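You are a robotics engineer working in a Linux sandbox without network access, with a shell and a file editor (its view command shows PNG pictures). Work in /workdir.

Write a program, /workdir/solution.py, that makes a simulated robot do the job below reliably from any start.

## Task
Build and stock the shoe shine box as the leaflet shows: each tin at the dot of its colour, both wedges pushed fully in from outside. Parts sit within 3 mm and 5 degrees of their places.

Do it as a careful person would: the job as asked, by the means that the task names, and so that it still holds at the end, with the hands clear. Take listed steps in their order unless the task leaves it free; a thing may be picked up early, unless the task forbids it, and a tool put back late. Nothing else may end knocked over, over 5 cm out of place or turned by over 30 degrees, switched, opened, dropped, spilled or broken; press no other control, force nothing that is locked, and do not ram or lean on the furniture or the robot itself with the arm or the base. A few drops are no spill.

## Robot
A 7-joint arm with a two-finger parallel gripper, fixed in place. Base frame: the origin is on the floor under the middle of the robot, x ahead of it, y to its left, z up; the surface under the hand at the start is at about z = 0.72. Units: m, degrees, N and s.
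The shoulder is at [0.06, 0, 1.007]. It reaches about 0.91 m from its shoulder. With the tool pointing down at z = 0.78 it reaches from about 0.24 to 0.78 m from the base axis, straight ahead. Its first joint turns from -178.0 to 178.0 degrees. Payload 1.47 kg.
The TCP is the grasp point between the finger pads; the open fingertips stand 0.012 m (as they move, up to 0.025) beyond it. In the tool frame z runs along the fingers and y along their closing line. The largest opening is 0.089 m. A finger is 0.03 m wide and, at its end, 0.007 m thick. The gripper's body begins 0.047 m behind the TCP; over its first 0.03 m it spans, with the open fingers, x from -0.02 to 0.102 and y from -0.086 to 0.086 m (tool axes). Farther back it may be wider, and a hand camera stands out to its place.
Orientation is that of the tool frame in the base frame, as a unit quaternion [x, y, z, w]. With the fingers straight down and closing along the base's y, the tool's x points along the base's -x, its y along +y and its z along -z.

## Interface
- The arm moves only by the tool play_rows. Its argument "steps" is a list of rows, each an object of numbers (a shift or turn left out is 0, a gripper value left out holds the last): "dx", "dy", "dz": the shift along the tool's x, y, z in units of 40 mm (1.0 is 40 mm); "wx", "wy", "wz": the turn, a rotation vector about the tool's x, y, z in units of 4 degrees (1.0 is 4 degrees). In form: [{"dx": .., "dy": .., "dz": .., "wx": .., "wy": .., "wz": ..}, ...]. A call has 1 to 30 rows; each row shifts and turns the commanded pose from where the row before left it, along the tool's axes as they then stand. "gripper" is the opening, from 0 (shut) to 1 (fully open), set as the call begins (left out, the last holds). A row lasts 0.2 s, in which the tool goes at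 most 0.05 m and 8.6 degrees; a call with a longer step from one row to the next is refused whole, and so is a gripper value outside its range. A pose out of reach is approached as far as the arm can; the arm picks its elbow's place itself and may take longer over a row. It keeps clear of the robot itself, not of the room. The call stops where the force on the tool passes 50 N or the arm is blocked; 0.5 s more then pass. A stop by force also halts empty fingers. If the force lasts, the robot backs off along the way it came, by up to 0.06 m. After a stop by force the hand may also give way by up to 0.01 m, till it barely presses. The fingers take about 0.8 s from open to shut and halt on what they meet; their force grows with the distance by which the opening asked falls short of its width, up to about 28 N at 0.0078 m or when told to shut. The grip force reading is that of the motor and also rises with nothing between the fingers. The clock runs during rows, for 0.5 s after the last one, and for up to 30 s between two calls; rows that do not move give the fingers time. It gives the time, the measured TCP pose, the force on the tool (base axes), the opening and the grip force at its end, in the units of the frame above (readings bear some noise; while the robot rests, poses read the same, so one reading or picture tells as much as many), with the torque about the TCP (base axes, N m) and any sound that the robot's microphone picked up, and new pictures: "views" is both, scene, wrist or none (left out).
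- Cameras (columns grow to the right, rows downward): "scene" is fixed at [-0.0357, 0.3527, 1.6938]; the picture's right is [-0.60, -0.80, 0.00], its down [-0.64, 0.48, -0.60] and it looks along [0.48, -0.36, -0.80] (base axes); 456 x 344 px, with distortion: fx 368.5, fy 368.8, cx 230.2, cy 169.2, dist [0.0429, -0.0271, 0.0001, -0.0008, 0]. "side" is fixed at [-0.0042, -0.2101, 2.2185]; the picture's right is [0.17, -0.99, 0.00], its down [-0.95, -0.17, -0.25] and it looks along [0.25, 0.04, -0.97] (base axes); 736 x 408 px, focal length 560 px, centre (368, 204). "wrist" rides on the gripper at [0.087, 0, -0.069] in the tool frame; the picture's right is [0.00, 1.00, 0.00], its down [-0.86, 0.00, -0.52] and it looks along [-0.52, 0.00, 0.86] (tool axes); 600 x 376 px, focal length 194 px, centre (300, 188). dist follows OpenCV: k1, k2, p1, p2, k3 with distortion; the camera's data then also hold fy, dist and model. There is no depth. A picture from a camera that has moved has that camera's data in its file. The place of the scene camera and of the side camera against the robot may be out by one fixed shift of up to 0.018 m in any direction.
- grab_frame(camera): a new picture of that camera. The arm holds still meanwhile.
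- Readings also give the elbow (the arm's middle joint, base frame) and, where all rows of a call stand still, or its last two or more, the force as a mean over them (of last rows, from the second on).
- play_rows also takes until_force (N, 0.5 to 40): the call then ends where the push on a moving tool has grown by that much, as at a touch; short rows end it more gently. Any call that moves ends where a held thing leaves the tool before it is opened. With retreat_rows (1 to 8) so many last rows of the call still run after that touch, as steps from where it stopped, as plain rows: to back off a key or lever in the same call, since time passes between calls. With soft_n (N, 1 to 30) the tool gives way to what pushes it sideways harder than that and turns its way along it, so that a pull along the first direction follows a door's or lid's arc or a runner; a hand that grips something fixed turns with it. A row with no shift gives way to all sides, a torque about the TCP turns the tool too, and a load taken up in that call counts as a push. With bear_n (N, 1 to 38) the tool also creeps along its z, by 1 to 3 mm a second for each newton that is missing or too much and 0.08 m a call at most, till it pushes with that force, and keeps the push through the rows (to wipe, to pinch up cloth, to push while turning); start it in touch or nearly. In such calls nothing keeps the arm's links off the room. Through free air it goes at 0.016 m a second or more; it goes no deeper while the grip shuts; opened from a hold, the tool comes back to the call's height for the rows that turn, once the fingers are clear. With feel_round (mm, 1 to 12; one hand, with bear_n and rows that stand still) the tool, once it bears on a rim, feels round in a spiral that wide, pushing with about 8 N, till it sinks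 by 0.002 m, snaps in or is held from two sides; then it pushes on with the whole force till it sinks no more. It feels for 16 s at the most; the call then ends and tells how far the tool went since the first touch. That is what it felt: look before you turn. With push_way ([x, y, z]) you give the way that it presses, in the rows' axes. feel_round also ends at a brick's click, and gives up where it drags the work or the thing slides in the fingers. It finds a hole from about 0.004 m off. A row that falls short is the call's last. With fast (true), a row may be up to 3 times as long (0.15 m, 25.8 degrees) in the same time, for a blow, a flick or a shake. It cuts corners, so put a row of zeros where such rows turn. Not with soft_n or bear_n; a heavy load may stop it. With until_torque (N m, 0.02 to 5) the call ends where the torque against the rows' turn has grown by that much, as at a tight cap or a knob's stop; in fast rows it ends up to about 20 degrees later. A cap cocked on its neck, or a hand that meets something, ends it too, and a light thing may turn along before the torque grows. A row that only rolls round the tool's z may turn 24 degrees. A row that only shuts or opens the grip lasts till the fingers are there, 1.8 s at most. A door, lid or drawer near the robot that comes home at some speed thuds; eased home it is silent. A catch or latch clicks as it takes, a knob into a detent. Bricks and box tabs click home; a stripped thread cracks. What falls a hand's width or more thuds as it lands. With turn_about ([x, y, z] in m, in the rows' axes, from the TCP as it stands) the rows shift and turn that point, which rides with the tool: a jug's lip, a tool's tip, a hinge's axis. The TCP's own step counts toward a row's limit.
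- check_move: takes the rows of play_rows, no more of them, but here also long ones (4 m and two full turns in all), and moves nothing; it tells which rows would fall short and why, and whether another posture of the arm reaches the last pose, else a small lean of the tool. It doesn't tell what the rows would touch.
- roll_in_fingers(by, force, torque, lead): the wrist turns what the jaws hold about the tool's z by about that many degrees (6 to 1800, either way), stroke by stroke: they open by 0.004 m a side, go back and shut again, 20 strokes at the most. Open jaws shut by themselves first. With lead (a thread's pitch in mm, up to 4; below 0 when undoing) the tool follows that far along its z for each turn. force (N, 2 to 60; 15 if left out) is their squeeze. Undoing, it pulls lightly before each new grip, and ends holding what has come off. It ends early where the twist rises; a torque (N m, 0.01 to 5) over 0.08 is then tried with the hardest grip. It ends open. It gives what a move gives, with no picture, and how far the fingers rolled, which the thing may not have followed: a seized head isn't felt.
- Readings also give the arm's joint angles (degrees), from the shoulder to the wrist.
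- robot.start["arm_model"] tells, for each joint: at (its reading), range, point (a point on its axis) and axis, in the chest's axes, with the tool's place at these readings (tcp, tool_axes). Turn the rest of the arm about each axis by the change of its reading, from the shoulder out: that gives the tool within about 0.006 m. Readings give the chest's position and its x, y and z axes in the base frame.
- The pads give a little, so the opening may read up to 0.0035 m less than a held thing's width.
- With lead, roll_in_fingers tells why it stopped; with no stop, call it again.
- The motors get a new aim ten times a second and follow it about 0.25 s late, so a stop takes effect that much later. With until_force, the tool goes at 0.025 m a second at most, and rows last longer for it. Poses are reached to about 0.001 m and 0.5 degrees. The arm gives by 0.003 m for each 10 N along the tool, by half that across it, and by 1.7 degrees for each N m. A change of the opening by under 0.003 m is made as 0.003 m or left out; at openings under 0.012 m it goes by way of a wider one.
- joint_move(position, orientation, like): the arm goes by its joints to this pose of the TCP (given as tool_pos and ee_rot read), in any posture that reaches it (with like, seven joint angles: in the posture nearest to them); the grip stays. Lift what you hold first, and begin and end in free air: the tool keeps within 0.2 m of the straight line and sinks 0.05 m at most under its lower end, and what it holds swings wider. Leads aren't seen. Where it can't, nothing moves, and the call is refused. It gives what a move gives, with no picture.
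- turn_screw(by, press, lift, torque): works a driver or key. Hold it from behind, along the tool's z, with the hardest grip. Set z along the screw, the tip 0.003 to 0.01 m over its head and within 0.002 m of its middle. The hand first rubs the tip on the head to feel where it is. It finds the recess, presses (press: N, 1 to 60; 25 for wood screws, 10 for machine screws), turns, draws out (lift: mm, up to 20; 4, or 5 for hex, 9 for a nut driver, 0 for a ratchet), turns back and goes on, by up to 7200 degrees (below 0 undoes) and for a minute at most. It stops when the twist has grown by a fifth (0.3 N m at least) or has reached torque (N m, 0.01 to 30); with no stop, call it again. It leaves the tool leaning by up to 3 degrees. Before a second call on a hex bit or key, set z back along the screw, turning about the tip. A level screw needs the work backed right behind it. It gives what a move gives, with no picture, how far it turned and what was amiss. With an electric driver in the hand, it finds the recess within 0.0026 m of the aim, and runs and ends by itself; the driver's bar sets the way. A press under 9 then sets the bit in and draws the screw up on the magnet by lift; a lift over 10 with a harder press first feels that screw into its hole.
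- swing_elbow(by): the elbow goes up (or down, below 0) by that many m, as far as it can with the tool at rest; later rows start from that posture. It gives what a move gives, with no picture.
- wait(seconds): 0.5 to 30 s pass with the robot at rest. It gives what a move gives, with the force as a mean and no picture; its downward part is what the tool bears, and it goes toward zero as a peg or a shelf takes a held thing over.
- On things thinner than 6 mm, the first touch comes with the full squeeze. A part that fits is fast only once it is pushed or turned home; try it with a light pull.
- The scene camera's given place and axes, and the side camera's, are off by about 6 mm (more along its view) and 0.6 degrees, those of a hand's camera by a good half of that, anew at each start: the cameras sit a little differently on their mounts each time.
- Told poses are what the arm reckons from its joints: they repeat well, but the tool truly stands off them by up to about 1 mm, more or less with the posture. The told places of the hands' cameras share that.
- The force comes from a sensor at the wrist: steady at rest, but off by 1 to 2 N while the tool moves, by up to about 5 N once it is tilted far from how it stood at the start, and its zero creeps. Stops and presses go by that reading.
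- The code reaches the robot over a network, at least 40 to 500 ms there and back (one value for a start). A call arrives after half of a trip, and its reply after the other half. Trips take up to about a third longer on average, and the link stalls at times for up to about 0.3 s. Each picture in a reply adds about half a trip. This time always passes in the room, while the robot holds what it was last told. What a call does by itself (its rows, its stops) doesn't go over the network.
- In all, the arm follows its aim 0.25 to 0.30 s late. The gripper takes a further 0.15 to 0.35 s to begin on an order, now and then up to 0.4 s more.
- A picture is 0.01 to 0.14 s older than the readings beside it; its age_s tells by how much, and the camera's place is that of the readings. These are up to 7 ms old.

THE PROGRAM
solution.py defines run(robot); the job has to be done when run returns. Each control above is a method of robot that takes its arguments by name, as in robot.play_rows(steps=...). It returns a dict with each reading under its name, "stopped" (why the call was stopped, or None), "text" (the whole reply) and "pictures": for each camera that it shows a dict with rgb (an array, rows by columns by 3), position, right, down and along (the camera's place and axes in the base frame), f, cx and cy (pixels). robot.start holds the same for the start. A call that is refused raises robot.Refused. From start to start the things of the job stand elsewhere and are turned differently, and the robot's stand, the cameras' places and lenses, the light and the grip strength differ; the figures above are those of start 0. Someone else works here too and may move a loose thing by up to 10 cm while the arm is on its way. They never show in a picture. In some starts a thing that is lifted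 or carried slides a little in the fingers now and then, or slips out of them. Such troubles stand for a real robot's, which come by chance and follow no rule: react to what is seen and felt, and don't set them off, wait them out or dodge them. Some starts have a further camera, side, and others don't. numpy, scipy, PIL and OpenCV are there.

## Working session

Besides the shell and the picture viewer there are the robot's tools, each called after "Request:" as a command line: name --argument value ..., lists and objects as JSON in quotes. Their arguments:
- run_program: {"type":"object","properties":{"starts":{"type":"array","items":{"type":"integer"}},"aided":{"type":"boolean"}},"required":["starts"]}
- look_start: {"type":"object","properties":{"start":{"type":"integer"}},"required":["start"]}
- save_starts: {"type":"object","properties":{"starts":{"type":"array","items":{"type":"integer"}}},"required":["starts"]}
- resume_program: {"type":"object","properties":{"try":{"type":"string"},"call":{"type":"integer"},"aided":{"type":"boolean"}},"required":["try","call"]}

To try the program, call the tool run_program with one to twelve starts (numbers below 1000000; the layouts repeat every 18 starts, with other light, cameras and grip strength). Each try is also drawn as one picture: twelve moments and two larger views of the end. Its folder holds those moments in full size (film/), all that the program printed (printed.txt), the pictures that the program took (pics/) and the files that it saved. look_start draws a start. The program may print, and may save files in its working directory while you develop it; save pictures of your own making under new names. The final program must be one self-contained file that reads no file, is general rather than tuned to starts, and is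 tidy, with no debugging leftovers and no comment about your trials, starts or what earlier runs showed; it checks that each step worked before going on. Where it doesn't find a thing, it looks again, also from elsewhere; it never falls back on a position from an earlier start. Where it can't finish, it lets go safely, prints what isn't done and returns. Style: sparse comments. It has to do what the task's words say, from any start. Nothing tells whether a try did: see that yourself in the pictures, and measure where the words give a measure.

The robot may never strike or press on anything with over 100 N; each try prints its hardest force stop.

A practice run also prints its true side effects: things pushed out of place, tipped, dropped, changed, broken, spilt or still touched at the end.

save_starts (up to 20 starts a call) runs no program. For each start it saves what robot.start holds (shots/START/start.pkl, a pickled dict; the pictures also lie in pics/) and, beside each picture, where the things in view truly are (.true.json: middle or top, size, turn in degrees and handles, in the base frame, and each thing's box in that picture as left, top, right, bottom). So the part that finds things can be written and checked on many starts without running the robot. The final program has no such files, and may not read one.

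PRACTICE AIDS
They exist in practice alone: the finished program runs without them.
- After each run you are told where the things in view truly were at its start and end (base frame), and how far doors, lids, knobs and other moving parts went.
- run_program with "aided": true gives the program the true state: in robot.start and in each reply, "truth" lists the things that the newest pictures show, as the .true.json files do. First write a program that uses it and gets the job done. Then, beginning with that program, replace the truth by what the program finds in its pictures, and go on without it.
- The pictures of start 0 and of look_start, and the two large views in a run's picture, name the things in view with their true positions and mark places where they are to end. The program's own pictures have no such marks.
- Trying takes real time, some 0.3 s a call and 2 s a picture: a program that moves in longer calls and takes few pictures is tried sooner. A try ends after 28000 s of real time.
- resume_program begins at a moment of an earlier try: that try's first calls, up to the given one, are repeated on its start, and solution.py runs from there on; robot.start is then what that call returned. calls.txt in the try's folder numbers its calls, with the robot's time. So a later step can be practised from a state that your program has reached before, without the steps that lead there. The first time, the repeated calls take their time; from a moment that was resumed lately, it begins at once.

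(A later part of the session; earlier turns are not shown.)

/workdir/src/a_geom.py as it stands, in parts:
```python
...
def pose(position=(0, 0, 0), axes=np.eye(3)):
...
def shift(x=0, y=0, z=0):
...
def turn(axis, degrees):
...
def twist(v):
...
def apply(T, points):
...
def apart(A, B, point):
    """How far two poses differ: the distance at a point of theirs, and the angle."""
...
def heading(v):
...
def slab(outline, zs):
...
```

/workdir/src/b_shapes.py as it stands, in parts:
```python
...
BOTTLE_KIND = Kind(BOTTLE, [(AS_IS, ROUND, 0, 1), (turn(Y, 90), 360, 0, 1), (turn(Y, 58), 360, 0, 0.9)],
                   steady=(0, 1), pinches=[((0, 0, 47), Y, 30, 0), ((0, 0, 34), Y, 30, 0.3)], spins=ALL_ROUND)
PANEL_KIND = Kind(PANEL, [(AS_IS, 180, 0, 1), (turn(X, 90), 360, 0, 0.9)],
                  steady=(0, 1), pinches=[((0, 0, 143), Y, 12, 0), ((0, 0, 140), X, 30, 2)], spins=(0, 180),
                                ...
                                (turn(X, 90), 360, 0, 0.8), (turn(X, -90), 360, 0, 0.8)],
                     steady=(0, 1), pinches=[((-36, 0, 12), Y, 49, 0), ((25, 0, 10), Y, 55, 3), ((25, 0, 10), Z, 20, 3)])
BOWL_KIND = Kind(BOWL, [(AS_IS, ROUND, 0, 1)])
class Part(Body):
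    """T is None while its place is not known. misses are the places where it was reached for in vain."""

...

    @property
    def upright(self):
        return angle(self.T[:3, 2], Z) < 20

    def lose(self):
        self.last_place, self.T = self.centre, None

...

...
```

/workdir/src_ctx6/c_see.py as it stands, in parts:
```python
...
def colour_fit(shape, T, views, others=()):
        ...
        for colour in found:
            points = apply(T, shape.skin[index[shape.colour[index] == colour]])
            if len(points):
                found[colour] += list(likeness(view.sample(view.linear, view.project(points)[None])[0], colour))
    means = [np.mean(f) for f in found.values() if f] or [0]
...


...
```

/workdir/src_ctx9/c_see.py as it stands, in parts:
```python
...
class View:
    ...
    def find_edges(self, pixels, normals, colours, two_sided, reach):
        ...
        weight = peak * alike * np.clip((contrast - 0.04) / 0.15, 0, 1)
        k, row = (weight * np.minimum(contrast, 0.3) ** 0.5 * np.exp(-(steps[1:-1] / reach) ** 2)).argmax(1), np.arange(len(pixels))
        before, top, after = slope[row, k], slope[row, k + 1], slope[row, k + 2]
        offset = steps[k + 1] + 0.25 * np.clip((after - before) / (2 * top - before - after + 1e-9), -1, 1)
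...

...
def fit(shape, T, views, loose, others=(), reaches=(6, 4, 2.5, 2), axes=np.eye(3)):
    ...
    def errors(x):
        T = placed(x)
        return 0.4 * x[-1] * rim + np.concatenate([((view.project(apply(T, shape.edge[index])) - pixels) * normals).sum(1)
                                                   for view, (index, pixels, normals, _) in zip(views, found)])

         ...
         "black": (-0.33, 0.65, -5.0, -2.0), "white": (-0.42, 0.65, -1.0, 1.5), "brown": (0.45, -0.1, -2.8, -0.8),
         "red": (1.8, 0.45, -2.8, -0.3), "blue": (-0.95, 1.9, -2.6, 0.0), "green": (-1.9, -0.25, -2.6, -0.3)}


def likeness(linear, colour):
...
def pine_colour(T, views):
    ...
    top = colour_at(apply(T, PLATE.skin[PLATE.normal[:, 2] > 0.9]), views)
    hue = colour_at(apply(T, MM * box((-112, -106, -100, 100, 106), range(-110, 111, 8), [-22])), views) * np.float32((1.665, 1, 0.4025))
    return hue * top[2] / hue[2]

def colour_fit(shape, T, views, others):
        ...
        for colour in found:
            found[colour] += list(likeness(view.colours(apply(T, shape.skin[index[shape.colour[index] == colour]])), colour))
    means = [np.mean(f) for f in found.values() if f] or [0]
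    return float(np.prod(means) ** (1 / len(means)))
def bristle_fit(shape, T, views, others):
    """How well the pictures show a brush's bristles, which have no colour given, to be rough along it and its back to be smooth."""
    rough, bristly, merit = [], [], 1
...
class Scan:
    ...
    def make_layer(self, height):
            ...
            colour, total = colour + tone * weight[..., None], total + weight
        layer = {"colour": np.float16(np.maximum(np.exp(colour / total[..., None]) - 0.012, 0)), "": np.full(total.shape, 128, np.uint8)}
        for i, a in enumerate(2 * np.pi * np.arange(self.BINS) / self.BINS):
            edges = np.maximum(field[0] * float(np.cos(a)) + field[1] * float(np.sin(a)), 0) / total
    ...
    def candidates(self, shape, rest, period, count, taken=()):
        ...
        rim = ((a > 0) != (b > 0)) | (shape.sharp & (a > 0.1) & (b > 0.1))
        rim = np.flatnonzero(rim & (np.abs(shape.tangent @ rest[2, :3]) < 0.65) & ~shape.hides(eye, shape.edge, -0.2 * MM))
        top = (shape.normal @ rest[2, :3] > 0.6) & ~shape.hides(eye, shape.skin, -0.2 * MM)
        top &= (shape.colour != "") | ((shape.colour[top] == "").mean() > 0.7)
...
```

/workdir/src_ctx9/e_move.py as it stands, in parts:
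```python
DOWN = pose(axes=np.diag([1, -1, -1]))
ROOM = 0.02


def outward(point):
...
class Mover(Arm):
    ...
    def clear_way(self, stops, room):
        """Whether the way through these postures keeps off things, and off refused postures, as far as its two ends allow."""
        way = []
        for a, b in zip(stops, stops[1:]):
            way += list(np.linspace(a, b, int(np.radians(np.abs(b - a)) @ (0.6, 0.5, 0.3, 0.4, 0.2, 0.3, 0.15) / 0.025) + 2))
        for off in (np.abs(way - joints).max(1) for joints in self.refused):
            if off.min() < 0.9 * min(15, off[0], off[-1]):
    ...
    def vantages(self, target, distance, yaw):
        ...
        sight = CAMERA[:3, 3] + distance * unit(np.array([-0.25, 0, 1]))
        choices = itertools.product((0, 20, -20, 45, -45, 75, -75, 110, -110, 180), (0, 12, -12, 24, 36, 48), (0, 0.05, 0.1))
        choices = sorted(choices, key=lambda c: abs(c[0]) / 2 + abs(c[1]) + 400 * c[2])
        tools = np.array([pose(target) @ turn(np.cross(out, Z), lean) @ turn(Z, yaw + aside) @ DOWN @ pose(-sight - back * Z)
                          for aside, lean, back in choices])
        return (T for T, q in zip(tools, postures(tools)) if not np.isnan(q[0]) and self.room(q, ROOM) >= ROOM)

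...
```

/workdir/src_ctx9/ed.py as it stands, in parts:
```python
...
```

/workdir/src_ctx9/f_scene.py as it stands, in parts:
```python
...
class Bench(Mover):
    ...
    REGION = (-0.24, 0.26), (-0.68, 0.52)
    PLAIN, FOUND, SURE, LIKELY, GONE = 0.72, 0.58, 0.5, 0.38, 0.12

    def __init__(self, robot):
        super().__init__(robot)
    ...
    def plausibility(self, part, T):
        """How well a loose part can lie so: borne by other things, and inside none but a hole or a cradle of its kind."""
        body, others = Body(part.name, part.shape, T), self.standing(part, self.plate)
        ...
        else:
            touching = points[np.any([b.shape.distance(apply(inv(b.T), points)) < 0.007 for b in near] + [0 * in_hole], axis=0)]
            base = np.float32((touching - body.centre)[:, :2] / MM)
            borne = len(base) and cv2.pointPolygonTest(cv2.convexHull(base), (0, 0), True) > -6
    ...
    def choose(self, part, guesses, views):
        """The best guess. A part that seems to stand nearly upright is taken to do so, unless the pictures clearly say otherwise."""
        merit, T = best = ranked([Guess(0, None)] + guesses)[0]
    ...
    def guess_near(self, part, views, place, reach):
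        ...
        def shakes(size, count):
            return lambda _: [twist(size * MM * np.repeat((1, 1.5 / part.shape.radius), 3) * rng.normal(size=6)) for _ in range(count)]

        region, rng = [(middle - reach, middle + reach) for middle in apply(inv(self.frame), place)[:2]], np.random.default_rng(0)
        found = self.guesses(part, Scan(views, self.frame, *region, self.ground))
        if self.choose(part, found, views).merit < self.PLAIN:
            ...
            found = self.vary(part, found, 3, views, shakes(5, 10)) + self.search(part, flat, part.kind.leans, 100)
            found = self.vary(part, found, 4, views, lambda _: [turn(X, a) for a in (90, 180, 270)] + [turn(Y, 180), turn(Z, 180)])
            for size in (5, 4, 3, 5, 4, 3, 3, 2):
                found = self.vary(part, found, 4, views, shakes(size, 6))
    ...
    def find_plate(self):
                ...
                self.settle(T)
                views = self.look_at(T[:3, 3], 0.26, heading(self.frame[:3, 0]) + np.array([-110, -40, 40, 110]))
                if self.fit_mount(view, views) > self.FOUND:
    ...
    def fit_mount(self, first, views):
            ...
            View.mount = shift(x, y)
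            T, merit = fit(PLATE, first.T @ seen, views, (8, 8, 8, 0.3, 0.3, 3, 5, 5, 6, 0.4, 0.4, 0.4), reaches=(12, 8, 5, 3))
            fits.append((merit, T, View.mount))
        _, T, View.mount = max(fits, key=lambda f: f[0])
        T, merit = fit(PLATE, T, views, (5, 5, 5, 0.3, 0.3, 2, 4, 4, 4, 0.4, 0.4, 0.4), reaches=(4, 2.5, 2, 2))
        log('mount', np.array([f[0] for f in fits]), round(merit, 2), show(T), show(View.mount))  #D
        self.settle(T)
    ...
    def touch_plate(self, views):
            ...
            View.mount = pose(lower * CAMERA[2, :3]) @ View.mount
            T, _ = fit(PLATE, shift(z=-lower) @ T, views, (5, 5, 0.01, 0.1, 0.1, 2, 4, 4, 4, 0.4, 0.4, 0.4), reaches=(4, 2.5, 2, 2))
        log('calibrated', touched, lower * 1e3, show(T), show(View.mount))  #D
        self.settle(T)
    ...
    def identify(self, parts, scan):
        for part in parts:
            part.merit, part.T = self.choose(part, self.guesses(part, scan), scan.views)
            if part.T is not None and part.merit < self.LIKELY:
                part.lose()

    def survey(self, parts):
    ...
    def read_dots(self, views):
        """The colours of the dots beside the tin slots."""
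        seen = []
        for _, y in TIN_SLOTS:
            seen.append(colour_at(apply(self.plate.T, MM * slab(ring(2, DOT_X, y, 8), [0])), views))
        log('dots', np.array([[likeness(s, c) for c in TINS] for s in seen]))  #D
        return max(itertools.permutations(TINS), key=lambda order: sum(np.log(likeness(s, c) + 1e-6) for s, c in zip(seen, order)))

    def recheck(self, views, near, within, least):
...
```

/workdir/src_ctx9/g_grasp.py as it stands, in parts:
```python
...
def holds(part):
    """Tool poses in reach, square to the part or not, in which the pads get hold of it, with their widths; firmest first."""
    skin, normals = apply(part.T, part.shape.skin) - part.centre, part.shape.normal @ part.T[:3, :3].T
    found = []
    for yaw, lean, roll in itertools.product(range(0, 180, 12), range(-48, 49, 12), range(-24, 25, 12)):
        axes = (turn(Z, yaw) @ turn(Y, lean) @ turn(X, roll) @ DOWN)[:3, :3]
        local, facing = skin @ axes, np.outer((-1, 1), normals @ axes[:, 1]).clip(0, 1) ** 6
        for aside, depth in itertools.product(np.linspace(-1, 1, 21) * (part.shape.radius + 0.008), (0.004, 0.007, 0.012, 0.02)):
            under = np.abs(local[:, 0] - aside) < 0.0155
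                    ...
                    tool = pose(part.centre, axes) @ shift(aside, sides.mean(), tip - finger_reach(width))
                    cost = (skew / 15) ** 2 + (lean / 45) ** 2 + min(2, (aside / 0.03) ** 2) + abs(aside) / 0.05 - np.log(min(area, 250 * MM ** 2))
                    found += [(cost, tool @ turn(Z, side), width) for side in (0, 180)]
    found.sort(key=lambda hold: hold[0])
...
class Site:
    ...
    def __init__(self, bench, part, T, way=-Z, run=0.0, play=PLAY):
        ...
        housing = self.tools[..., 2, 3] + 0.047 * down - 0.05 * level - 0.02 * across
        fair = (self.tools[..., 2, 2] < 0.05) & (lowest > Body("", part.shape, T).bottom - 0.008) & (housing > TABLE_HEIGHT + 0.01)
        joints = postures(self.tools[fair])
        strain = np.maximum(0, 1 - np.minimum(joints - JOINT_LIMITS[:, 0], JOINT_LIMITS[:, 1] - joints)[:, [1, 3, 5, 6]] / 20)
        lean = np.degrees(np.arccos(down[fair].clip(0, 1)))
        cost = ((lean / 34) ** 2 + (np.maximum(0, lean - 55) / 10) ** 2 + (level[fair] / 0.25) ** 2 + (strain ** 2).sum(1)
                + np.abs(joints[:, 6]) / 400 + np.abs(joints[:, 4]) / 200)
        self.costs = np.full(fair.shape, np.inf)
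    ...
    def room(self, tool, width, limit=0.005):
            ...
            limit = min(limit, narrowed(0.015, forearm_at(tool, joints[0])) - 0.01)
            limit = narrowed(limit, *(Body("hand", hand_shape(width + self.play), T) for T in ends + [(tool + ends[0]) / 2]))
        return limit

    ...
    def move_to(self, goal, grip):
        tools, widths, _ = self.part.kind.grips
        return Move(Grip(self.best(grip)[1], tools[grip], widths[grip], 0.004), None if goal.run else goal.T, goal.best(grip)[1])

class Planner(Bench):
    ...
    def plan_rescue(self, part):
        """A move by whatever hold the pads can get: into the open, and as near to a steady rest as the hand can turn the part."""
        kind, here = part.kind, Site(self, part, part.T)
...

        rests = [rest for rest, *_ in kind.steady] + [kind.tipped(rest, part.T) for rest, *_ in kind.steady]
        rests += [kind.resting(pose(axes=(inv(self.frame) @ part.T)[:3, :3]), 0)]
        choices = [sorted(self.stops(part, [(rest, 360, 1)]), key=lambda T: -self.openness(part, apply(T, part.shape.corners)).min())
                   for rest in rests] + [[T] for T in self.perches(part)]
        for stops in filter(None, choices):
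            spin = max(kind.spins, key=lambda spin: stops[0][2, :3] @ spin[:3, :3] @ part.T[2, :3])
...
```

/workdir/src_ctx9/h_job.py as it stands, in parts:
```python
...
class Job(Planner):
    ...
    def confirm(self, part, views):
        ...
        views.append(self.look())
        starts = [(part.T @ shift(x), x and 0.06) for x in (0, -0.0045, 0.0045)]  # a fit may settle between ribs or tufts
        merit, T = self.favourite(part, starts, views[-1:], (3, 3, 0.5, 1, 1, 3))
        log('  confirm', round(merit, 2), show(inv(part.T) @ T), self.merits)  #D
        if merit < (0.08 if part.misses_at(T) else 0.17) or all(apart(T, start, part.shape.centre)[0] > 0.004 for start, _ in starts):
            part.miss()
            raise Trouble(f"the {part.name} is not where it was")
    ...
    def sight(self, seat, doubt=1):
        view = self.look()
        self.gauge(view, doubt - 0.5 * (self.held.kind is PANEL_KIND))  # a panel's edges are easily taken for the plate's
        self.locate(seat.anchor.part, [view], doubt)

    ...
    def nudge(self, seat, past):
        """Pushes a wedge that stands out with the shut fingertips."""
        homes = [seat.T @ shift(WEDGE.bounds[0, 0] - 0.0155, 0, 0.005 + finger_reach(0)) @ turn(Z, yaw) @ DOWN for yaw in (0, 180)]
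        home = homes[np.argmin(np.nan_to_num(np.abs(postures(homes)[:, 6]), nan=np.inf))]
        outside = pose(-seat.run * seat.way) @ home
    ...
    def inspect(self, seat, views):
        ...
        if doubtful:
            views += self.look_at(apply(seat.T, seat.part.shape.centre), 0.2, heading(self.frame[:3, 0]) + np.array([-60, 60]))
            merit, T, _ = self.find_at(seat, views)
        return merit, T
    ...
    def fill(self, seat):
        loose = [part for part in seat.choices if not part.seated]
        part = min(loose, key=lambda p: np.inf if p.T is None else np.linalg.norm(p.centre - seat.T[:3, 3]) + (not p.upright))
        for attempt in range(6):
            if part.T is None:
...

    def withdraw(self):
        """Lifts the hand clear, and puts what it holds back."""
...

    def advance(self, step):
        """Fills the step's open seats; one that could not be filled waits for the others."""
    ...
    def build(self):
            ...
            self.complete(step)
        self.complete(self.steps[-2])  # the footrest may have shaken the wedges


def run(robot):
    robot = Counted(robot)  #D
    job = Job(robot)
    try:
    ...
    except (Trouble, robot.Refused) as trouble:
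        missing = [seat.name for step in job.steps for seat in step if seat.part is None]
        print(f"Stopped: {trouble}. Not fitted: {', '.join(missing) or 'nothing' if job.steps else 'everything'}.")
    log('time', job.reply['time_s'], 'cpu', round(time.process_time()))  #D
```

```bash
cd /workdir && python - <<'E'
exec(open('/workdir/src/ed.py').read())
sub('b_shapes.py','''                     steady=(0, 1), pinches=[((-36, 0, 12), Y, 49, 0), ((25, 0, 10), Y, 55, 3), ((25, 0, 10), Z, 20, 3)])''',
'''                     steady=(0, 1),
                     pinches=[((-36, 0, 12), Y, 49, 0), ((25, 0, 10), Y, 55, 3), ((25, 0, 10), Z, 20, 3)])''',
'''    """T is None while its place is not known. misses are the places where it was reached for in vain."""''',
'''    """T is None while its place is not known. misses are the places where it was reached for in vain."""''')
sub('c_see.py',
'''        k, row = (weight * np.minimum(contrast, 0.3) ** 0.5 * np.exp(-(steps[1:-1] / reach) ** 2)).argmax(1), np.arange(len(pixels))
''','''        k = (weight * np.minimum(contrast, 0.3) ** 0.5 * np.exp(-(steps[1:-1] / reach) ** 2)).argmax(1)
        row = np.arange(len(pixels))
''',
'''        return 0.4 * x[-1] * rim + np.concatenate([((view.project(apply(T, shape.edge[index])) - pixels) * normals).sum(1)
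                                                   for view, (index, pixels, normals, _) in zip(views, found)])''',
'''        offsets = [((view.project(apply(T, shape.edge[index])) - pixels) * normals).sum(1)
                   for view, (index, pixels, normals, _) in zip(views, found)]
        return 0.4 * x[-1] * rim + np.concatenate(offsets)''',
'''    hue = colour_at(apply(T, MM * box((-112, -106, -100, 100, 106), range(-110, 111, 8), [-22])), views) * np.float32((1.665, 1, 0.4025))
''','''    mat = colour_at(apply(T, MM * box((-112, -106, -100, 100, 106), range(-110, 111, 8), [-22])), views)
    hue = mat * PINE_OVER_MAT
''',
'''"red": (1.8, 0.45, -2.8, -0.3), "blue": (-0.95, 1.9, -2.6, 0.0), "green": (-1.9, -0.25, -2.6, -0.3)}
''','''"red": (1.8, 0.45, -2.8, -0.3), "blue": (-0.95, 1.9, -2.6, 0.0), "green": (-1.9, -0.25, -2.6, -0.3)}
PINE_OVER_MAT = np.float32((1.665, 1, 0.4025))
''',
'''            found[colour] += list(likeness(view.colours(apply(T, shape.skin[index[shape.colour[index] == colour]])), colour))
''','''            points = apply(T, shape.skin[index[shape.colour[index] == colour]])
            found[colour] += list(likeness(view.colours(points), colour))
''',
'''    """How well the pictures show a brush's bristles, which have no colour given, to be rough along it and its back to be smooth."""''',
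'''    """How well the pictures show a brush's back to be smooth and its bristles, which have no colour, to be rough."""''',
'''        layer = {"colour": np.float16(np.maximum(np.exp(colour / total[..., None]) - 0.012, 0)), "": np.full(total.shape, 128, np.uint8)}''',
'''        layer = {"colour": np.float16(np.maximum(np.exp(colour / total[..., None]) - 0.012, 0)),
                 "": np.full(total.shape, 128, np.uint8)}''',
'''        rim = np.flatnonzero(rim & (np.abs(shape.tangent @ rest[2, :3]) < 0.65) & ~shape.hides(eye, shape.edge, -0.2 * MM))
''','''        level = np.abs(shape.tangent @ rest[2, :3]) < 0.65
        rim = np.flatnonzero(rim & level & ~shape.hides(eye, shape.edge, -0.2 * MM))
''')
sub('e_move.py',
'''        """Whether the way through these postures keeps off things, and off refused postures, as far as its two ends allow."""''',
'''        """Whether the way through these postures keeps off things and refused postures, as far as its ends allow."""''',
'''            way += list(np.linspace(a, b, int(np.radians(np.abs(b - a)) @ (0.6, 0.5, 0.3, 0.4, 0.2, 0.3, 0.15) / 0.025) + 2))
''','''            way += list(np.linspace(a, b, int(np.radians(np.abs(b - a)) @ LEVERS / 0.025) + 2))
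''',
'''ROOM = 0.02
''','''ROOM = 0.02
LEVERS = (0.6, 0.5, 0.3, 0.4, 0.2, 0.3, 0.15)
''',
'''        choices = itertools.product((0, 20, -20, 45, -45, 75, -75, 110, -110, 180), (0, 12, -12, 24, 36, 48), (0, 0.05, 0.1))
        choices = sorted(choices, key=lambda c: abs(c[0]) / 2 + abs(c[1]) + 400 * c[2])
        tools = np.array([pose(target) @ turn(np.cross(out, Z), lean) @ turn(Z, yaw + aside) @ DOWN @ pose(-sight - back * Z)
                          for aside, lean, back in choices])
''','''        asides, leans, backs = (0, 20, -20, 45, -45, 75, -75, 110, -110, 180), (0, 12, -12, 24, 36, 48), (0, 0.05, 0.1)
        choices = sorted(itertools.product(asides, leans, backs), key=lambda c: abs(c[0]) / 2 + abs(c[1]) + 400 * c[2])
        tools = np.array([pose(target) @ turn(np.cross(out, Z), lean) @ turn(Z, yaw + aside) @ DOWN
                          @ pose(-sight - back * Z) for aside, lean, back in choices])
''')
sub('f_scene.py',
'''        """How well a loose part can lie so: borne by other things, and inside none but a hole or a cradle of its kind."""''',
'''        """How well a loose part can lie so: borne by other things, and inside none but a hole or its cradle."""''',
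'''            touching = points[np.any([b.shape.distance(apply(inv(b.T), points)) < 0.007 for b in near] + [0 * in_hole], axis=0)]
''','''            touches = [b.shape.distance(apply(inv(b.T), points)) < 0.007 for b in near]
            touching = points[np.any(touches + [0 * in_hole], axis=0)]
''',
'''        """The best guess. A part that seems to stand nearly upright is taken to do so, unless the pictures clearly say otherwise."""''',
'''        """The best guess. A nearly upright part is taken to be upright, unless the pictures clearly say otherwise."""''',
'''            return lambda _: [twist(size * MM * np.repeat((1, 1.5 / part.shape.radius), 3) * rng.normal(size=6)) for _ in range(count)]

        region, rng = [(middle - reach, middle + reach) for middle in apply(inv(self.frame), place)[:2]], np.random.default_rng(0)
''','''            scale = size * MM * np.repeat((1, 1.5 / part.shape.radius), 3)
            return lambda _: [twist(scale * rng.normal(size=6)) for _ in range(count)]

        rng = np.random.default_rng(0)
        region = [(middle - reach, middle + reach) for middle in apply(inv(self.frame), place)[:2]]
''',
'''            found = self.vary(part, found, 4, views, lambda _: [turn(X, a) for a in (90, 180, 270)] + [turn(Y, 180), turn(Z, 180)])
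''','''            flips = [turn(X, a) for a in (90, 180, 270)] + [turn(Y, 180), turn(Z, 180)]
            found = self.vary(part, found, 4, views, lambda _: flips)
''',
'''            T, merit = fit(PLATE, first.T @ seen, views, (8, 8, 8, 0.3, 0.3, 3, 5, 5, 6, 0.4, 0.4, 0.4), reaches=(12, 8, 5, 3))
''','''            loose = (8, 8, 8, 0.3, 0.3, 3) + (5, 5, 6, 0.4, 0.4, 0.4)
            T, merit = fit(PLATE, first.T @ seen, views, loose, reaches=(12, 8, 5, 3))
''',
'''        T, merit = fit(PLATE, T, views, (5, 5, 5, 0.3, 0.3, 2, 4, 4, 4, 0.4, 0.4, 0.4), reaches=(4, 2.5, 2, 2))
''','''        T, merit = fit(PLATE, T, views, (5, 5, 5, 0.3, 0.3, 2) + self.MOUNT_PLAY, reaches=(4, 2.5, 2, 2))
''',
'''            T, _ = fit(PLATE, shift(z=-lower) @ T, views, (5, 5, 0.01, 0.1, 0.1, 2, 4, 4, 4, 0.4, 0.4, 0.4), reaches=(4, 2.5, 2, 2))
''','''            loose = (5, 5, 0.01, 0.1, 0.1, 2) + self.MOUNT_PLAY
            T, _ = fit(PLATE, shift(z=-lower) @ T, views, loose, reaches=(4, 2.5, 2, 2))
''',
'''    PLAIN, FOUND, SURE, LIKELY, GONE = 0.72, 0.58, 0.5, 0.38, 0.12
''','''    PLAIN, FOUND, SURE, LIKELY, GONE = 0.72, 0.58, 0.5, 0.38, 0.12
    MOUNT_PLAY = (4, 4, 4, 0.4, 0.4, 0.4)
''',
'''        for part in parts:
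            if part.T is not None and (part.merit < self.SURE or (part.kind in BRUSH_KINDS.values() and not part.upright)):
''','''        for part in parts:
            if part.T is None:
                continue
            if part.merit < self.SURE or (part.kind in BRUSH_KINDS.values() and not part.upright):
''',
'''        seen = []
        for _, y in TIN_SLOTS:
            seen.append(colour_at(apply(self.plate.T, MM * slab(ring(2, DOT_X, y, 8), [0])), views))
''','''        seen = [colour_at(apply(self.plate.T, MM * slab(ring(2, DOT_X, y, 8), [0])), views) for _, y in TIN_SLOTS]
''',
'''        return max(itertools.permutations(TINS), key=lambda order: sum(np.log(likeness(s, c) + 1e-6) for s, c in zip(seen, order)))''',
'''        return max(itertools.permutations(TINS),
                   key=lambda order: sum(np.log(likeness(s, c) + 1e-6) for s, c in zip(seen, order)))''')
sub('g_grasp.py',
'''    """Tool poses in reach, square to the part or not, in which the pads get hold of it, with their widths; firmest first."""''',
'''    """Tool poses in reach, square to the part or not, in which the pads get hold of it, with widths; firmest first."""''',
'''    found = []
    for yaw, lean, roll''','''    asides, found = np.linspace(-1, 1, 21) * (part.shape.radius + 0.008), []
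    for yaw, lean, roll''',
'''itertools.product(np.linspace(-1, 1, 21) * (part.shape.radius + 0.008), (0.004''','''itertools.product(asides, (0.004''',
'''                    cost = (skew / 15) ** 2 + (lean / 45) ** 2 + min(2, (aside / 0.03) ** 2) + abs(aside) / 0.05 - np.log(min(area, 250 * MM ** 2))
''','''                    cost = ((skew / 15) ** 2 + (lean / 45) ** 2 + min(2, (aside / 0.03) ** 2) + abs(aside) / 0.05
                            - np.log(min(area, 250 * MM ** 2)))
''',
'''        fair = (self.tools[..., 2, 2] < 0.05) & (lowest > Body("", part.shape, T).bottom - 0.008) & (housing > TABLE_HEIGHT + 0.01)
''','''        bottom = Body(part.name, part.shape, T).bottom
        fair = (self.tools[..., 2, 2] < 0.05) & (lowest > bottom - 0.008) & (housing > TABLE_HEIGHT + 0.01)
''',
'''        strain = np.maximum(0, 1 - np.minimum(joints - JOINT_LIMITS[:, 0], JOINT_LIMITS[:, 1] - joints)[:, [1, 3, 5, 6]] / 20)
''','''        spare = np.minimum(joints - JOINT_LIMITS[:, 0], JOINT_LIMITS[:, 1] - joints)
        strain = np.maximum(0, 1 - spare[:, [1, 3, 5, 6]] / 20)
''',
'''        cost = ((lean / 34) ** 2 + (np.maximum(0, lean - 55) / 10) ** 2 + (level[fair] / 0.25) ** 2 + (strain ** 2).sum(1)
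                + np.abs(joints[:, 6]) / 400 + np.abs(joints[:, 4]) / 200)''',
'''        cost = ((lean / 34) ** 2 + (np.maximum(0, lean - 55) / 10) ** 2 + (level[fair] / 0.25) ** 2
                + (strain ** 2).sum(1) + np.abs(joints[:, 6]) / 400 + np.abs(joints[:, 4]) / 200)''',
'''            limit = narrowed(limit, *(Body("hand", hand_shape(width + self.play), T) for T in ends + [(tool + ends[0]) / 2]))
''','''            on_the_way = ends + [(tool + ends[0]) / 2]
            limit = narrowed(limit, *(Body("hand", hand_shape(width + self.play), T) for T in on_the_way))
''',
'''        return Move(Grip(self.best(grip)[1], tools[grip], widths[grip], 0.004), None if goal.run else goal.T, goal.best(grip)[1])''',
'''        stop = None if goal.run else goal.T
        return Move(Grip(self.best(grip)[1], tools[grip], widths[grip], 0.004), stop, goal.best(grip)[1])''',
'''        """A move by whatever hold the pads can get: into the open, and as near to a steady rest as the hand can turn the part."""''',
'''        """A move by whatever hold the pads can get: into the open, and as near to a steady rest as can be."""''',
'''        rests = [rest for rest, *_ in kind.steady] + [kind.tipped''','''        def crowding(T):
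            return -self.openness(part, apply(T, part.shape.corners)).min()

        rests = [rest for rest, *_ in kind.steady] + [kind.tipped''',
'''        choices = [sorted(self.stops(part, [(rest, 360, 1)]), key=lambda T: -self.openness(part, apply(T, part.shape.corners)).min())
                   for rest in rests] + [[T] for T in self.perches(part)]
        for stops in filter(None, choices):''',
'''        choices = [sorted(self.stops(part, [(rest, 360, 1)]), key=crowding) for rest in rests]
        for stops in filter(None, choices + [[T] for T in self.perches(part)]):''')
sub('h_job.py',
'''        starts = [(part.T @ shift(x), x and 0.06) for x in (0, -0.0045, 0.0045)]  # a fit may settle between ribs or tufts
''','''        starts = [(part.T @ shift(x), x and 0.06) for x in (0, -0.0045, 0.0045)]  # ribs and tufts repeat along x
''',
'''        if merit < (0.08 if part.misses_at(T) else 0.17) or all(apart(T, start, part.shape.centre)[0] > 0.004 for start, _ in starts):
''','''        moved = all(apart(T, start, part.shape.centre)[0] > 0.004 for start, _ in starts)
        if moved or merit < (0.08 if part.misses_at(T) else 0.17):
''',
'''        self.gauge(view, doubt - 0.5 * (self.held.kind is PANEL_KIND))  # a panel's edges are easily taken for the plate's
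''','''        self.gauge(view, doubt - 0.5 * (self.held.kind is PANEL_KIND))  # pine over pine shows only faint edges
''',
'''        homes = [seat.T @ shift(WEDGE.bounds[0, 0] - 0.0155, 0, 0.005 + finger_reach(0)) @ turn(Z, yaw) @ DOWN for yaw in (0, 180)]
''','''        at_head = seat.T @ shift(WEDGE.bounds[0, 0] - 0.0155, 0, 0.005 + finger_reach(0))
        homes = [at_head @ turn(Z, yaw) @ DOWN for yaw in (0, 180)]
''',
'''            views += self.look_at(apply(seat.T, seat.part.shape.centre), 0.2, heading(self.frame[:3, 0]) + np.array([-60, 60]))
''','''            views += self.look_at(apply(seat.T, seat.part.shape.centre), 0.2, self.facing + np.array([-60, 60]))
''',
'''        loose = [part for part in seat.choices if not part.seated]
        part = min(loose, key=lambda p: np.inf if p.T is None else np.linalg.norm(p.centre - seat.T[:3, 3]) + (not p.upright))
''','''        def bother(part):
            return np.inf if part.T is None else np.linalg.norm(part.centre - seat.T[:3, 3]) + (not part.upright)

        part = min((part for part in seat.choices if not part.seated), key=bother)
''',
'heading(self.frame[:3, 0])','self.facing')
sub('f_scene.py','heading(self.frame[:3, 0])','self.facing',
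'''    @property
    def floor(self):''','''    @property
    def facing(self):
        return heading(self.frame[:3, 0])

    @property
    def floor(self):''')
between('h_job.py','    def withdraw(self):','    def advance(','''    def let_go(self):
        """Lowers the held part till it touches, and leaves it there."""
        part = self.held
        if part:
            with suppress(Trouble):
                self.slide(shift(z=-0.25) @ self.aim, 0.004, until_force=3)
                self.release(PLAY)
                part.lose()

    def withdraw(self):
        """Lifts the hand clear, and puts what it holds back."""
        with suppress(Trouble):
            self.slide(shift(z=0.01) @ self.aim, 0.005)
            self.rise()
            if self.held:
                self.put_down(*self.origin, doubt=3)
        self.let_go()

''')
sub('h_job.py','''        missing = [seat.name for step in job.steps for seat in step if seat.part is None]
        print(f"Stopped: {trouble}. Not fitted: {', '.join(missing) or 'nothing' if job.steps else 'everything'}.")
''','''        job.let_go()
        missing = [seat.name for step in job.steps for seat in step if seat.part is None] if job.steps else ["all parts"]
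        print(f"Stopped: {trouble}. Not fitted: {', '.join(missing) or 'none, but the last check was not made'}.")
''')
E
for f in src/[a-h]_*.py; do awk -v f=$f 'length>120 && $0 !~ /#D$/ {print f":"NR": "$0}' $f; done; cat src/t20.py; cat src/dev.py | head -30
```

```text
src/h_job.py:386:         missing = [seat.name for step in job.steps for seat in step if seat.part is None] if job.steps else ["all parts"]
# offline: survey finding on the 18 layouts against the truth
exec(open('/workdir/src/mock.py').read())
C=pickle.load(open('v/cal.pkl','rb'));D={layout(d):d for d in surveys()};log=lambda *a,**k:None
class J(Job):
    def survey(s,parts):
        s.settle(P);s.cradles=[Body('cradle',BAR_RESTS,s.frame)];s.parts=[s.plate]+parts;t=time.time()
        sc=Scan(V,s.frame,*s.REGION,s.ground)
        for p in parts:p.merit,p.T=s.choose(p,s.guesses(p,sc),V)
        tr=truth(n);o=[]
        for p in parts:
            same=[x for x in tr if all(w in x['name'] for w in p.name.split())]
            if not same:o.append('%s %.2f'%(p.name,p.merit)) if p.merit<.58 or p.name!='footrest' else 0;continue
            x=min(same,key=lambda x:np.linalg.norm(p.centre-x['centre']));d=np.linalg.norm(p.centre-np.array(x['centre'])-[0,0,P[2,3]-.751])*1e3,abs(angle(p.T[:3,2],Z)-x.get('tilt',0))
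            if p.merit<.55 or d[0]>5 or (d[1]>8 and 'tin' not in p.name):o.append('%s %.2f d%.0f a%.0f'%(p.name,p.merit,*d))
        pickle.dump([p.T for p in parts],open(f'v/parts{n}.pkl','wb'))
        print(n,round(time.time()-t),'s',o,flush=True);return list(TINS)
for n in map(int,sys.argv[1:]):
    V=load_run(D[n])[3:];P,View.mount=C[n]
    View.pine=pine_colour(P,V[:4])
    J(Mock(n)).prepare()
import resource;print('rss MB',resource.getrusage(0).ru_maxrss//1024)
import sys,json,glob,os,pickle
sys.path.insert(0,'/workdir/src')
for f in sorted(glob.glob('/workdir/src/[a-h]_*.py')): exec(compile(open(f).read(),f,'exec'))
from util import loadpic,ORG
dump=lambda *a:None
log=print
np.set_printoptions(precision=3,suppress=True,linewidth=170)
CAMT=pose((.0865,0,-.0701),np.array([[0,1,0],[-.8558,0,-.5173],[-.5173,0,.8558]]).T)
def loadview(path,opening=.089):
    c=loadpic(path);T=pose(c['position'],np.c_[c['right'],c['down'],c['along']]);v=View(c,opening);v.path=path;return v
def draw(v,bodies,s=3,pad=12,others=(),size=None,gamma=.75,full=False):
    im=cv2.resize((255*(v.rgb[...,::-1]/255)**gamma).astype('u1'),None,fx=s,fy=s,interpolation=cv2.INTER_CUBIC);allp=[]
    for b in bodies:
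        _,px,_=v.outline(b.shape,b.T,others);allp.append(px)
        for p in px:cv2.circle(im,tuple(int(k) for k in np.round(((p+.5)*s-.5)*4)),4,(255,0,255),-1,cv2.LINE_AA,2)
    allp=np.vstack(allp)
    if full or not len(allp):out=im
    else:
        lo=np.maximum((allp.min(0)-pad)*s,0).astype(int);hi=((allp.max(0)+pad)*s).astype(int);out=im[lo[1]:hi[1],lo[0]:hi[0]]
    out=out[::-1,::-1]
    if size:
        k=min(size[0]/out.shape[1],size[1]/out.shape[0]);out=cv2.resize(out,None,fx=k,fy=k,interpolation=cv2.INTER_AREA)[:size[1],:size[0]]
        out=np.pad(out,((0,size[1]-out.shape[0]),(0,size[0]-out.shape[1]),(0,0)))
    return np.ascontiguousarray(out)
def sheet(ims,cols,out='/workdir/v/m.png'):
    ims=list(ims)
    while len(ims)%cols:ims.append(ims[0]*0)
    cv2.imwrite(out,np.vstack([np.hstack(ims[i:i+cols]) for i in range(0,len(ims),cols)]))

def surveys(): return sorted(glob.glob('/workdir/runs/00[78]_start*'),key=lambda d:int(d.split('start')[-1])%18)
```

```bash
cd /workdir && grep -h "TROUBLE" runs/01[5-9]*/log.txt runs/02*/log.txt | sed -E 's/ [0-9]+\.[0-9]+ [0-9]+ .*//' | sed -E 's/(black|brown|red|blue|beige) //' | sort | uniq -c | sort -rn; grep -l "no free way\|out of reach\|refused" runs/01[5-9]*/log.txt runs/02*/log.txt; grep -h "Stopped" runs/01[5-9]*/printed.txt runs/02*/printed.txt | cut -c1-140
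```

```text
     50 TROUBLE no grip gets the wedge to its place
     32 TROUBLE the hand met something on its way
     30 TROUBLE the tin was not found
     25 TROUBLE no grip gets the slat to its place
     21 TROUBLE the wedge slipped out of the fingers
     16 TROUBLE the brush slipped out of the fingers
     15 TROUBLE the wedge was not found
     15 TROUBLE the tin slipped out of the fingers
     15 TROUBLE the slat slipped out of the fingers
     14 TROUBLE no grip gets the brush to its place
     13 TROUBLE the footrest slipped out of the fingers
     12 TROUBLE the bottle slipped out of the fingers
     12 TROUBLE a move was refused: it found no way there; nothing moved
     11 TROUBLE the top bar slipped out of the fingers
      8 TROUBLE the end panel was not found
      8 TROUBLE the end panel slipped out of the fingers
      7 TROUBLE the dauber was not found
      6 TROUBLE the wedge is not where it was
      6 TROUBLE the end panel does not go in
      6 TROUBLE the dauber slipped out of the fingers
      5 TROUBLE the brush is not where it was
      5 TROUBLE the brush does not go in
      5 TROUBLE no grip gets the bottle to its place
      4 TROUBLE the footrest does not go in
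      4 TROUBLE the fingers missed the tin
      4 TROUBLE the dauber does not sit in its place
      4 TROUBLE no grip gets the tin to its place
      4 TROUBLE no grip gets the dauber to its place
      3 TROUBLE the fingers missed the wedge
      3 TROUBLE the end panel does not sit in its place
      2 TROUBLE the wedge does not sit in its place
      2 TROUBLE the tin is not where it was
      2 TROUBLE the tin does not sit in its place
      2 TROUBLE the slat is not where it was
      2 TROUBLE the footrest is not where it was
      2 TROUBLE the fingers missed the slat
      2 TROUBLE the dauber is not where it was
      2 TROUBLE the dauber does not go in
      2 TROUBLE the brush does not sit in its place
      1 TROUBLE the top bar does not go in
      1 TROUBLE the fingers missed the bottle
      1 TROUBLE the bottle is not where it was
      1 TROUBLE something near the brush has moved
runs/017_start79/log.txt
runs/017_start82/log.txt
runs/017_start83/log.txt
runs/020_start121/log.txt
Stopped: no grip gets the wedge to its place. Not fitted: wedge, wedge, footrest.
Stopped: the end panel was not found. Not fitted: black brush, end panel, slat, slat, top bar, wedge, wedge, footrest.
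Stopped: the brown tin was not found. Not fitted: brown tin, black tin, red tin, blue tin, black brush, beige brush, bottle, bottle, dauber,
```

```bash
cd /workdir && python - <<'E'
exec(open('/workdir/src/ed.py').read())
between('h_job.py','        missing = [seat.name for step in job.steps',"    log('time'",'''        print(f"Stopped: {trouble}. Not done: {job.undone()}.")
''')
sub('h_job.py','''  # the footrest may have shaken the wedges
''','''  # the footrest may have shaken the wedges

    def undone(self):
        missing = [seat.name for step in self.steps for seat in step if seat.part is None]
        return ", ".join(missing) or ("the last check" if self.steps else "the whole job")
''')
E
export OMP_NUM_THREADS=1 OPENBLAS_NUM_THREADS=1
python src/build.py final && cp solution.py /tmp/new_final.py && python - <<'E'
import glob,numpy as np
def load(d):
    s=''.join(open(f).read() for f in sorted(glob.glob(f'/workdir/{d}/[a-h]_*.py')))
    s=''.join(l for l in s.splitlines(True) if not l.rstrip().endswith('#D'))
    g={};exec(s,g);return g
a,b=load('src_ctx9'),load('src')
def kinds(g):
    return [*g['TIN_KINDS'].values(),*g['BRUSH_KINDS'].values()]+[g[k] for k in g if k.endswith('_KIND')]
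for k,l in zip(kinds(a),kinds(b)):
    ok=[np.allclose(k.spins,l.spins),len(k.rests)==len(l.rests),len(k.steady)==len(l.steady),all(np.allclose(x[0],y[0]) and x[1:]==y[1:] for x,y in zip(k.rests+k.steady,l.rests+l.steady)),
        len(k.grips)==len(l.grips) and all(np.allclose(x,y) for x,y in zip(k.grips,l.grips)),(k.cradle is None)==(l.cradle is None),k.cradle is None or np.allclose(k.cradle.probes,l.cradle.probes),np.allclose(k.perches,l.perches),np.allclose(k.spin_axis,l.spin_axis)]
    if len(k.pinches): ok.append(np.allclose([x[0] for x in k.leans],[x[0] for x in l.leans]))
    print(all(ok),end=' ')
print(np.allclose(a['hand_at'](40).probes,b['hand_at'](40).probes),len(a['hand_at'](40).planes),len(b['hand_at'](40).planes))
E
(python src/t20.py 0 15 > /tmp/t20.txt 2>&1 &) ; cat src/t17.py | head -40; sleep 100; cat /tmp/t20.txt
```

```text
1867 lines
True True True True True True True True True True True True True True True True 11 11
# offline: put a part at a random place in a given rest, and plan its step: t17.py name rest count [seed]
s_=open('/workdir/src/t12.py').read();exec(s_[:s_.index("if __name__")])
import io,contextlib
name,ri,count=sys.argv[1],int(sys.argv[2]),int(sys.argv[3]);rng=np.random.default_rng(int(sys.argv[4]) if len(sys.argv)>4 else 0)
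log=lambda *a,**k:None
runs=['016_start%d'%k for k in (57,58,62,63,66,69,70)]
for it in range(count):
    run=runs[it%7];j=resume(run);S=sum(j.steps,[]);idx=max(i for i,s in enumerate(S) if name in s.name)
    n=[st['n'] for st in map(eval,open(f'/workdir/runs/{run}/states.txt')) if all(st['seats'][:idx]) and not st['seats'][idx]][-1]
    j=resume(run,n);seat=sum(j.steps,[])[idx];step=[t for t in j.steps if seat in t][0];p=[p for p in seat.choices if not p.seated][0]
    a,b=apply(inv(j.frame),p.centre if p.T is not None else p.last_place if p.last_place is not None else seat.T[:3,3]),apply(inv(j.frame),seat.T[:3,3])
    for _ in range(3000):
        xy=(a+(b-a)*rng.random())[:2]+rng.normal(0,.05,2);T=j.frame@shift(*xy,float(j.ground(xy[0],xy[1])))@turn(Z,rng.random()*360)@p.kind.rests[ri][0]
        if min(Body('',p.shape,shift(z=.001)@T).gap(o,.001) for o in j.standing(p)+j.cradles+j.fixtures)>0 and abs(xy[0])<.17:break
    else:print('no place');continue
    p.T=T;t=time.time();j.review=lambda *a:None
    try:
        with contextlib.redirect_stdout(io.StringIO()):j.complete(step)
        r='ok'
    except Trouble as e:r='FAIL '+str(e)
    print(run[-2:],(xy*1e3).round(),r,round(time.time()-t),'s', '; '.join(o.split('tilt ')[1] for o in out if name in o),flush=True)
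0 50 s ['bowl 0.65', 'red brush 0.55', 'dauber 0.51 d3 a0']
15 48 s ['bowl 0.80', 'red brush 0.62']
rss MB 270
```

```bash
cd /workdir && export OMP_NUM_THREADS=1 OPENBLAS_NUM_THREADS=1 && timeout 280 python src/t17.py wedge 1 2; timeout 200 python src/t17.py slat 1 1; python src/build.py final; cmp solution.py /tmp/new_final.py; awk 'length>120' solution.py | wc -l; grep -nE "log\(|dump|RESUME|#D|open\(|pickle|merits\b" solution.py; sed -n 1,20p solution.py; tail -n 50 solution.py
```

```text
57 [ -6. -64.] FAIL no grip gets the wedge to its place 104 s 
58 [ -73. -225.] ok 5 s 60 w14 -> 30 STOP; 0 w14 -> 0
57 [-137.  190.] ok 6 s 0 w38 -> 0 STOP; 90 w8 -> 15
1867 lines
0
593:    r, g, b = np.moveaxis(np.log(linear / View.pine + 0.01), -1, 0)
631:        a, b = (np.log(view.colours(apply(T, shape.skin[index] + d * X)).sum(1) + 0.01) for d in (0.0015, -0.0015))
643:    merits = shares / [0.1 + np.linalg.norm(view.eye - centre) for view in views]
644:    best = [i for i in np.argsort(-merits)[:4] if merits[i] > 0.45 * merits.max()]
673:            tone = np.log(cv2.remap(view.linear, *pixels, cv2.INTER_LINEAR, borderMode=cv2.BORDER_REPLICATE) + 0.012)
1222:                   key=lambda order: sum(np.log(likeness(s, c) + 1e-6) for s, c in zip(seen, order)))
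1301:                            - np.log(min(area, 250 * MM ** 2)))
"""Builds and stocks the shoe shine box. Shapes are given in mm, everything else in m and degrees."""
import itertools
from collections import Counter, namedtuple
from contextlib import suppress
from functools import cached_property, lru_cache

import cv2
import numpy as np
from scipy import ndimage
from scipy.sparse.csgraph import dijkstra
from scipy.spatial import ConvexHull, KDTree
from scipy.spatial.transform import Rotation

MM = 1e-3
X, Y, Z = np.eye(3)
FILLET = [(1, 0), (0.87, 0.5), (0.5, 0.87), (0, 1)]


# ---------------------------------------------------------------- poses and shapes

        self.let_go()

    def advance(self, step):
        """Fills the step's open seats; one that could not be filled waits for the others."""
        self.regain()
        if not any(seat.part for seat in step):
            self.make_way(step)
        for seat in sorted(step, key=lambda seat: seat.put_off):
            if seat.part is None:
                self.fill(seat)
                self.regain()
        if step[0].sideways and not self.steps[-1][0].part:
            self.nudge(step[0], 0.0008)  # pushing in the second wedge eases the first
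        if len(step) > 1:
            self.look_at(np.mean([seat.part.centre for seat in step], axis=0), 0.25, [self.facing])
            self.review(step)

    def complete(self, step):
        """Works at the step till it is done, or till too much has gone wrong with no further seat filled."""
        troubles = Counter()
        while True:
            try:
                return self.advance(step)
            except Trouble as trouble:
                self.withdraw()
                open_seats = sum(seat.part is None for seat in step)
                troubles[open_seats] += 1
                if troubles[open_seats] > self.TRIES + open_seats:
                    raise
                print(f"Trying again: {trouble}.")

    def build(self):
        for step in self.steps:
            self.complete(step)
        self.complete(self.steps[-2])  # the footrest may have shaken the wedges

    def undone(self):
        missing = [seat.name for step in self.steps for seat in step if seat.part is None]
        return ", ".join(missing) or ("the last check" if self.steps else "the whole job")


def run(robot):
    job = Job(robot)
    try:
        job.prepare()
        job.build()
        print("The box is built and stocked.")
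    except (Trouble, robot.Refused) as trouble:
        job.let_go()
        print(f"Stopped: {trouble}. Not done: {job.undone()}.")
```

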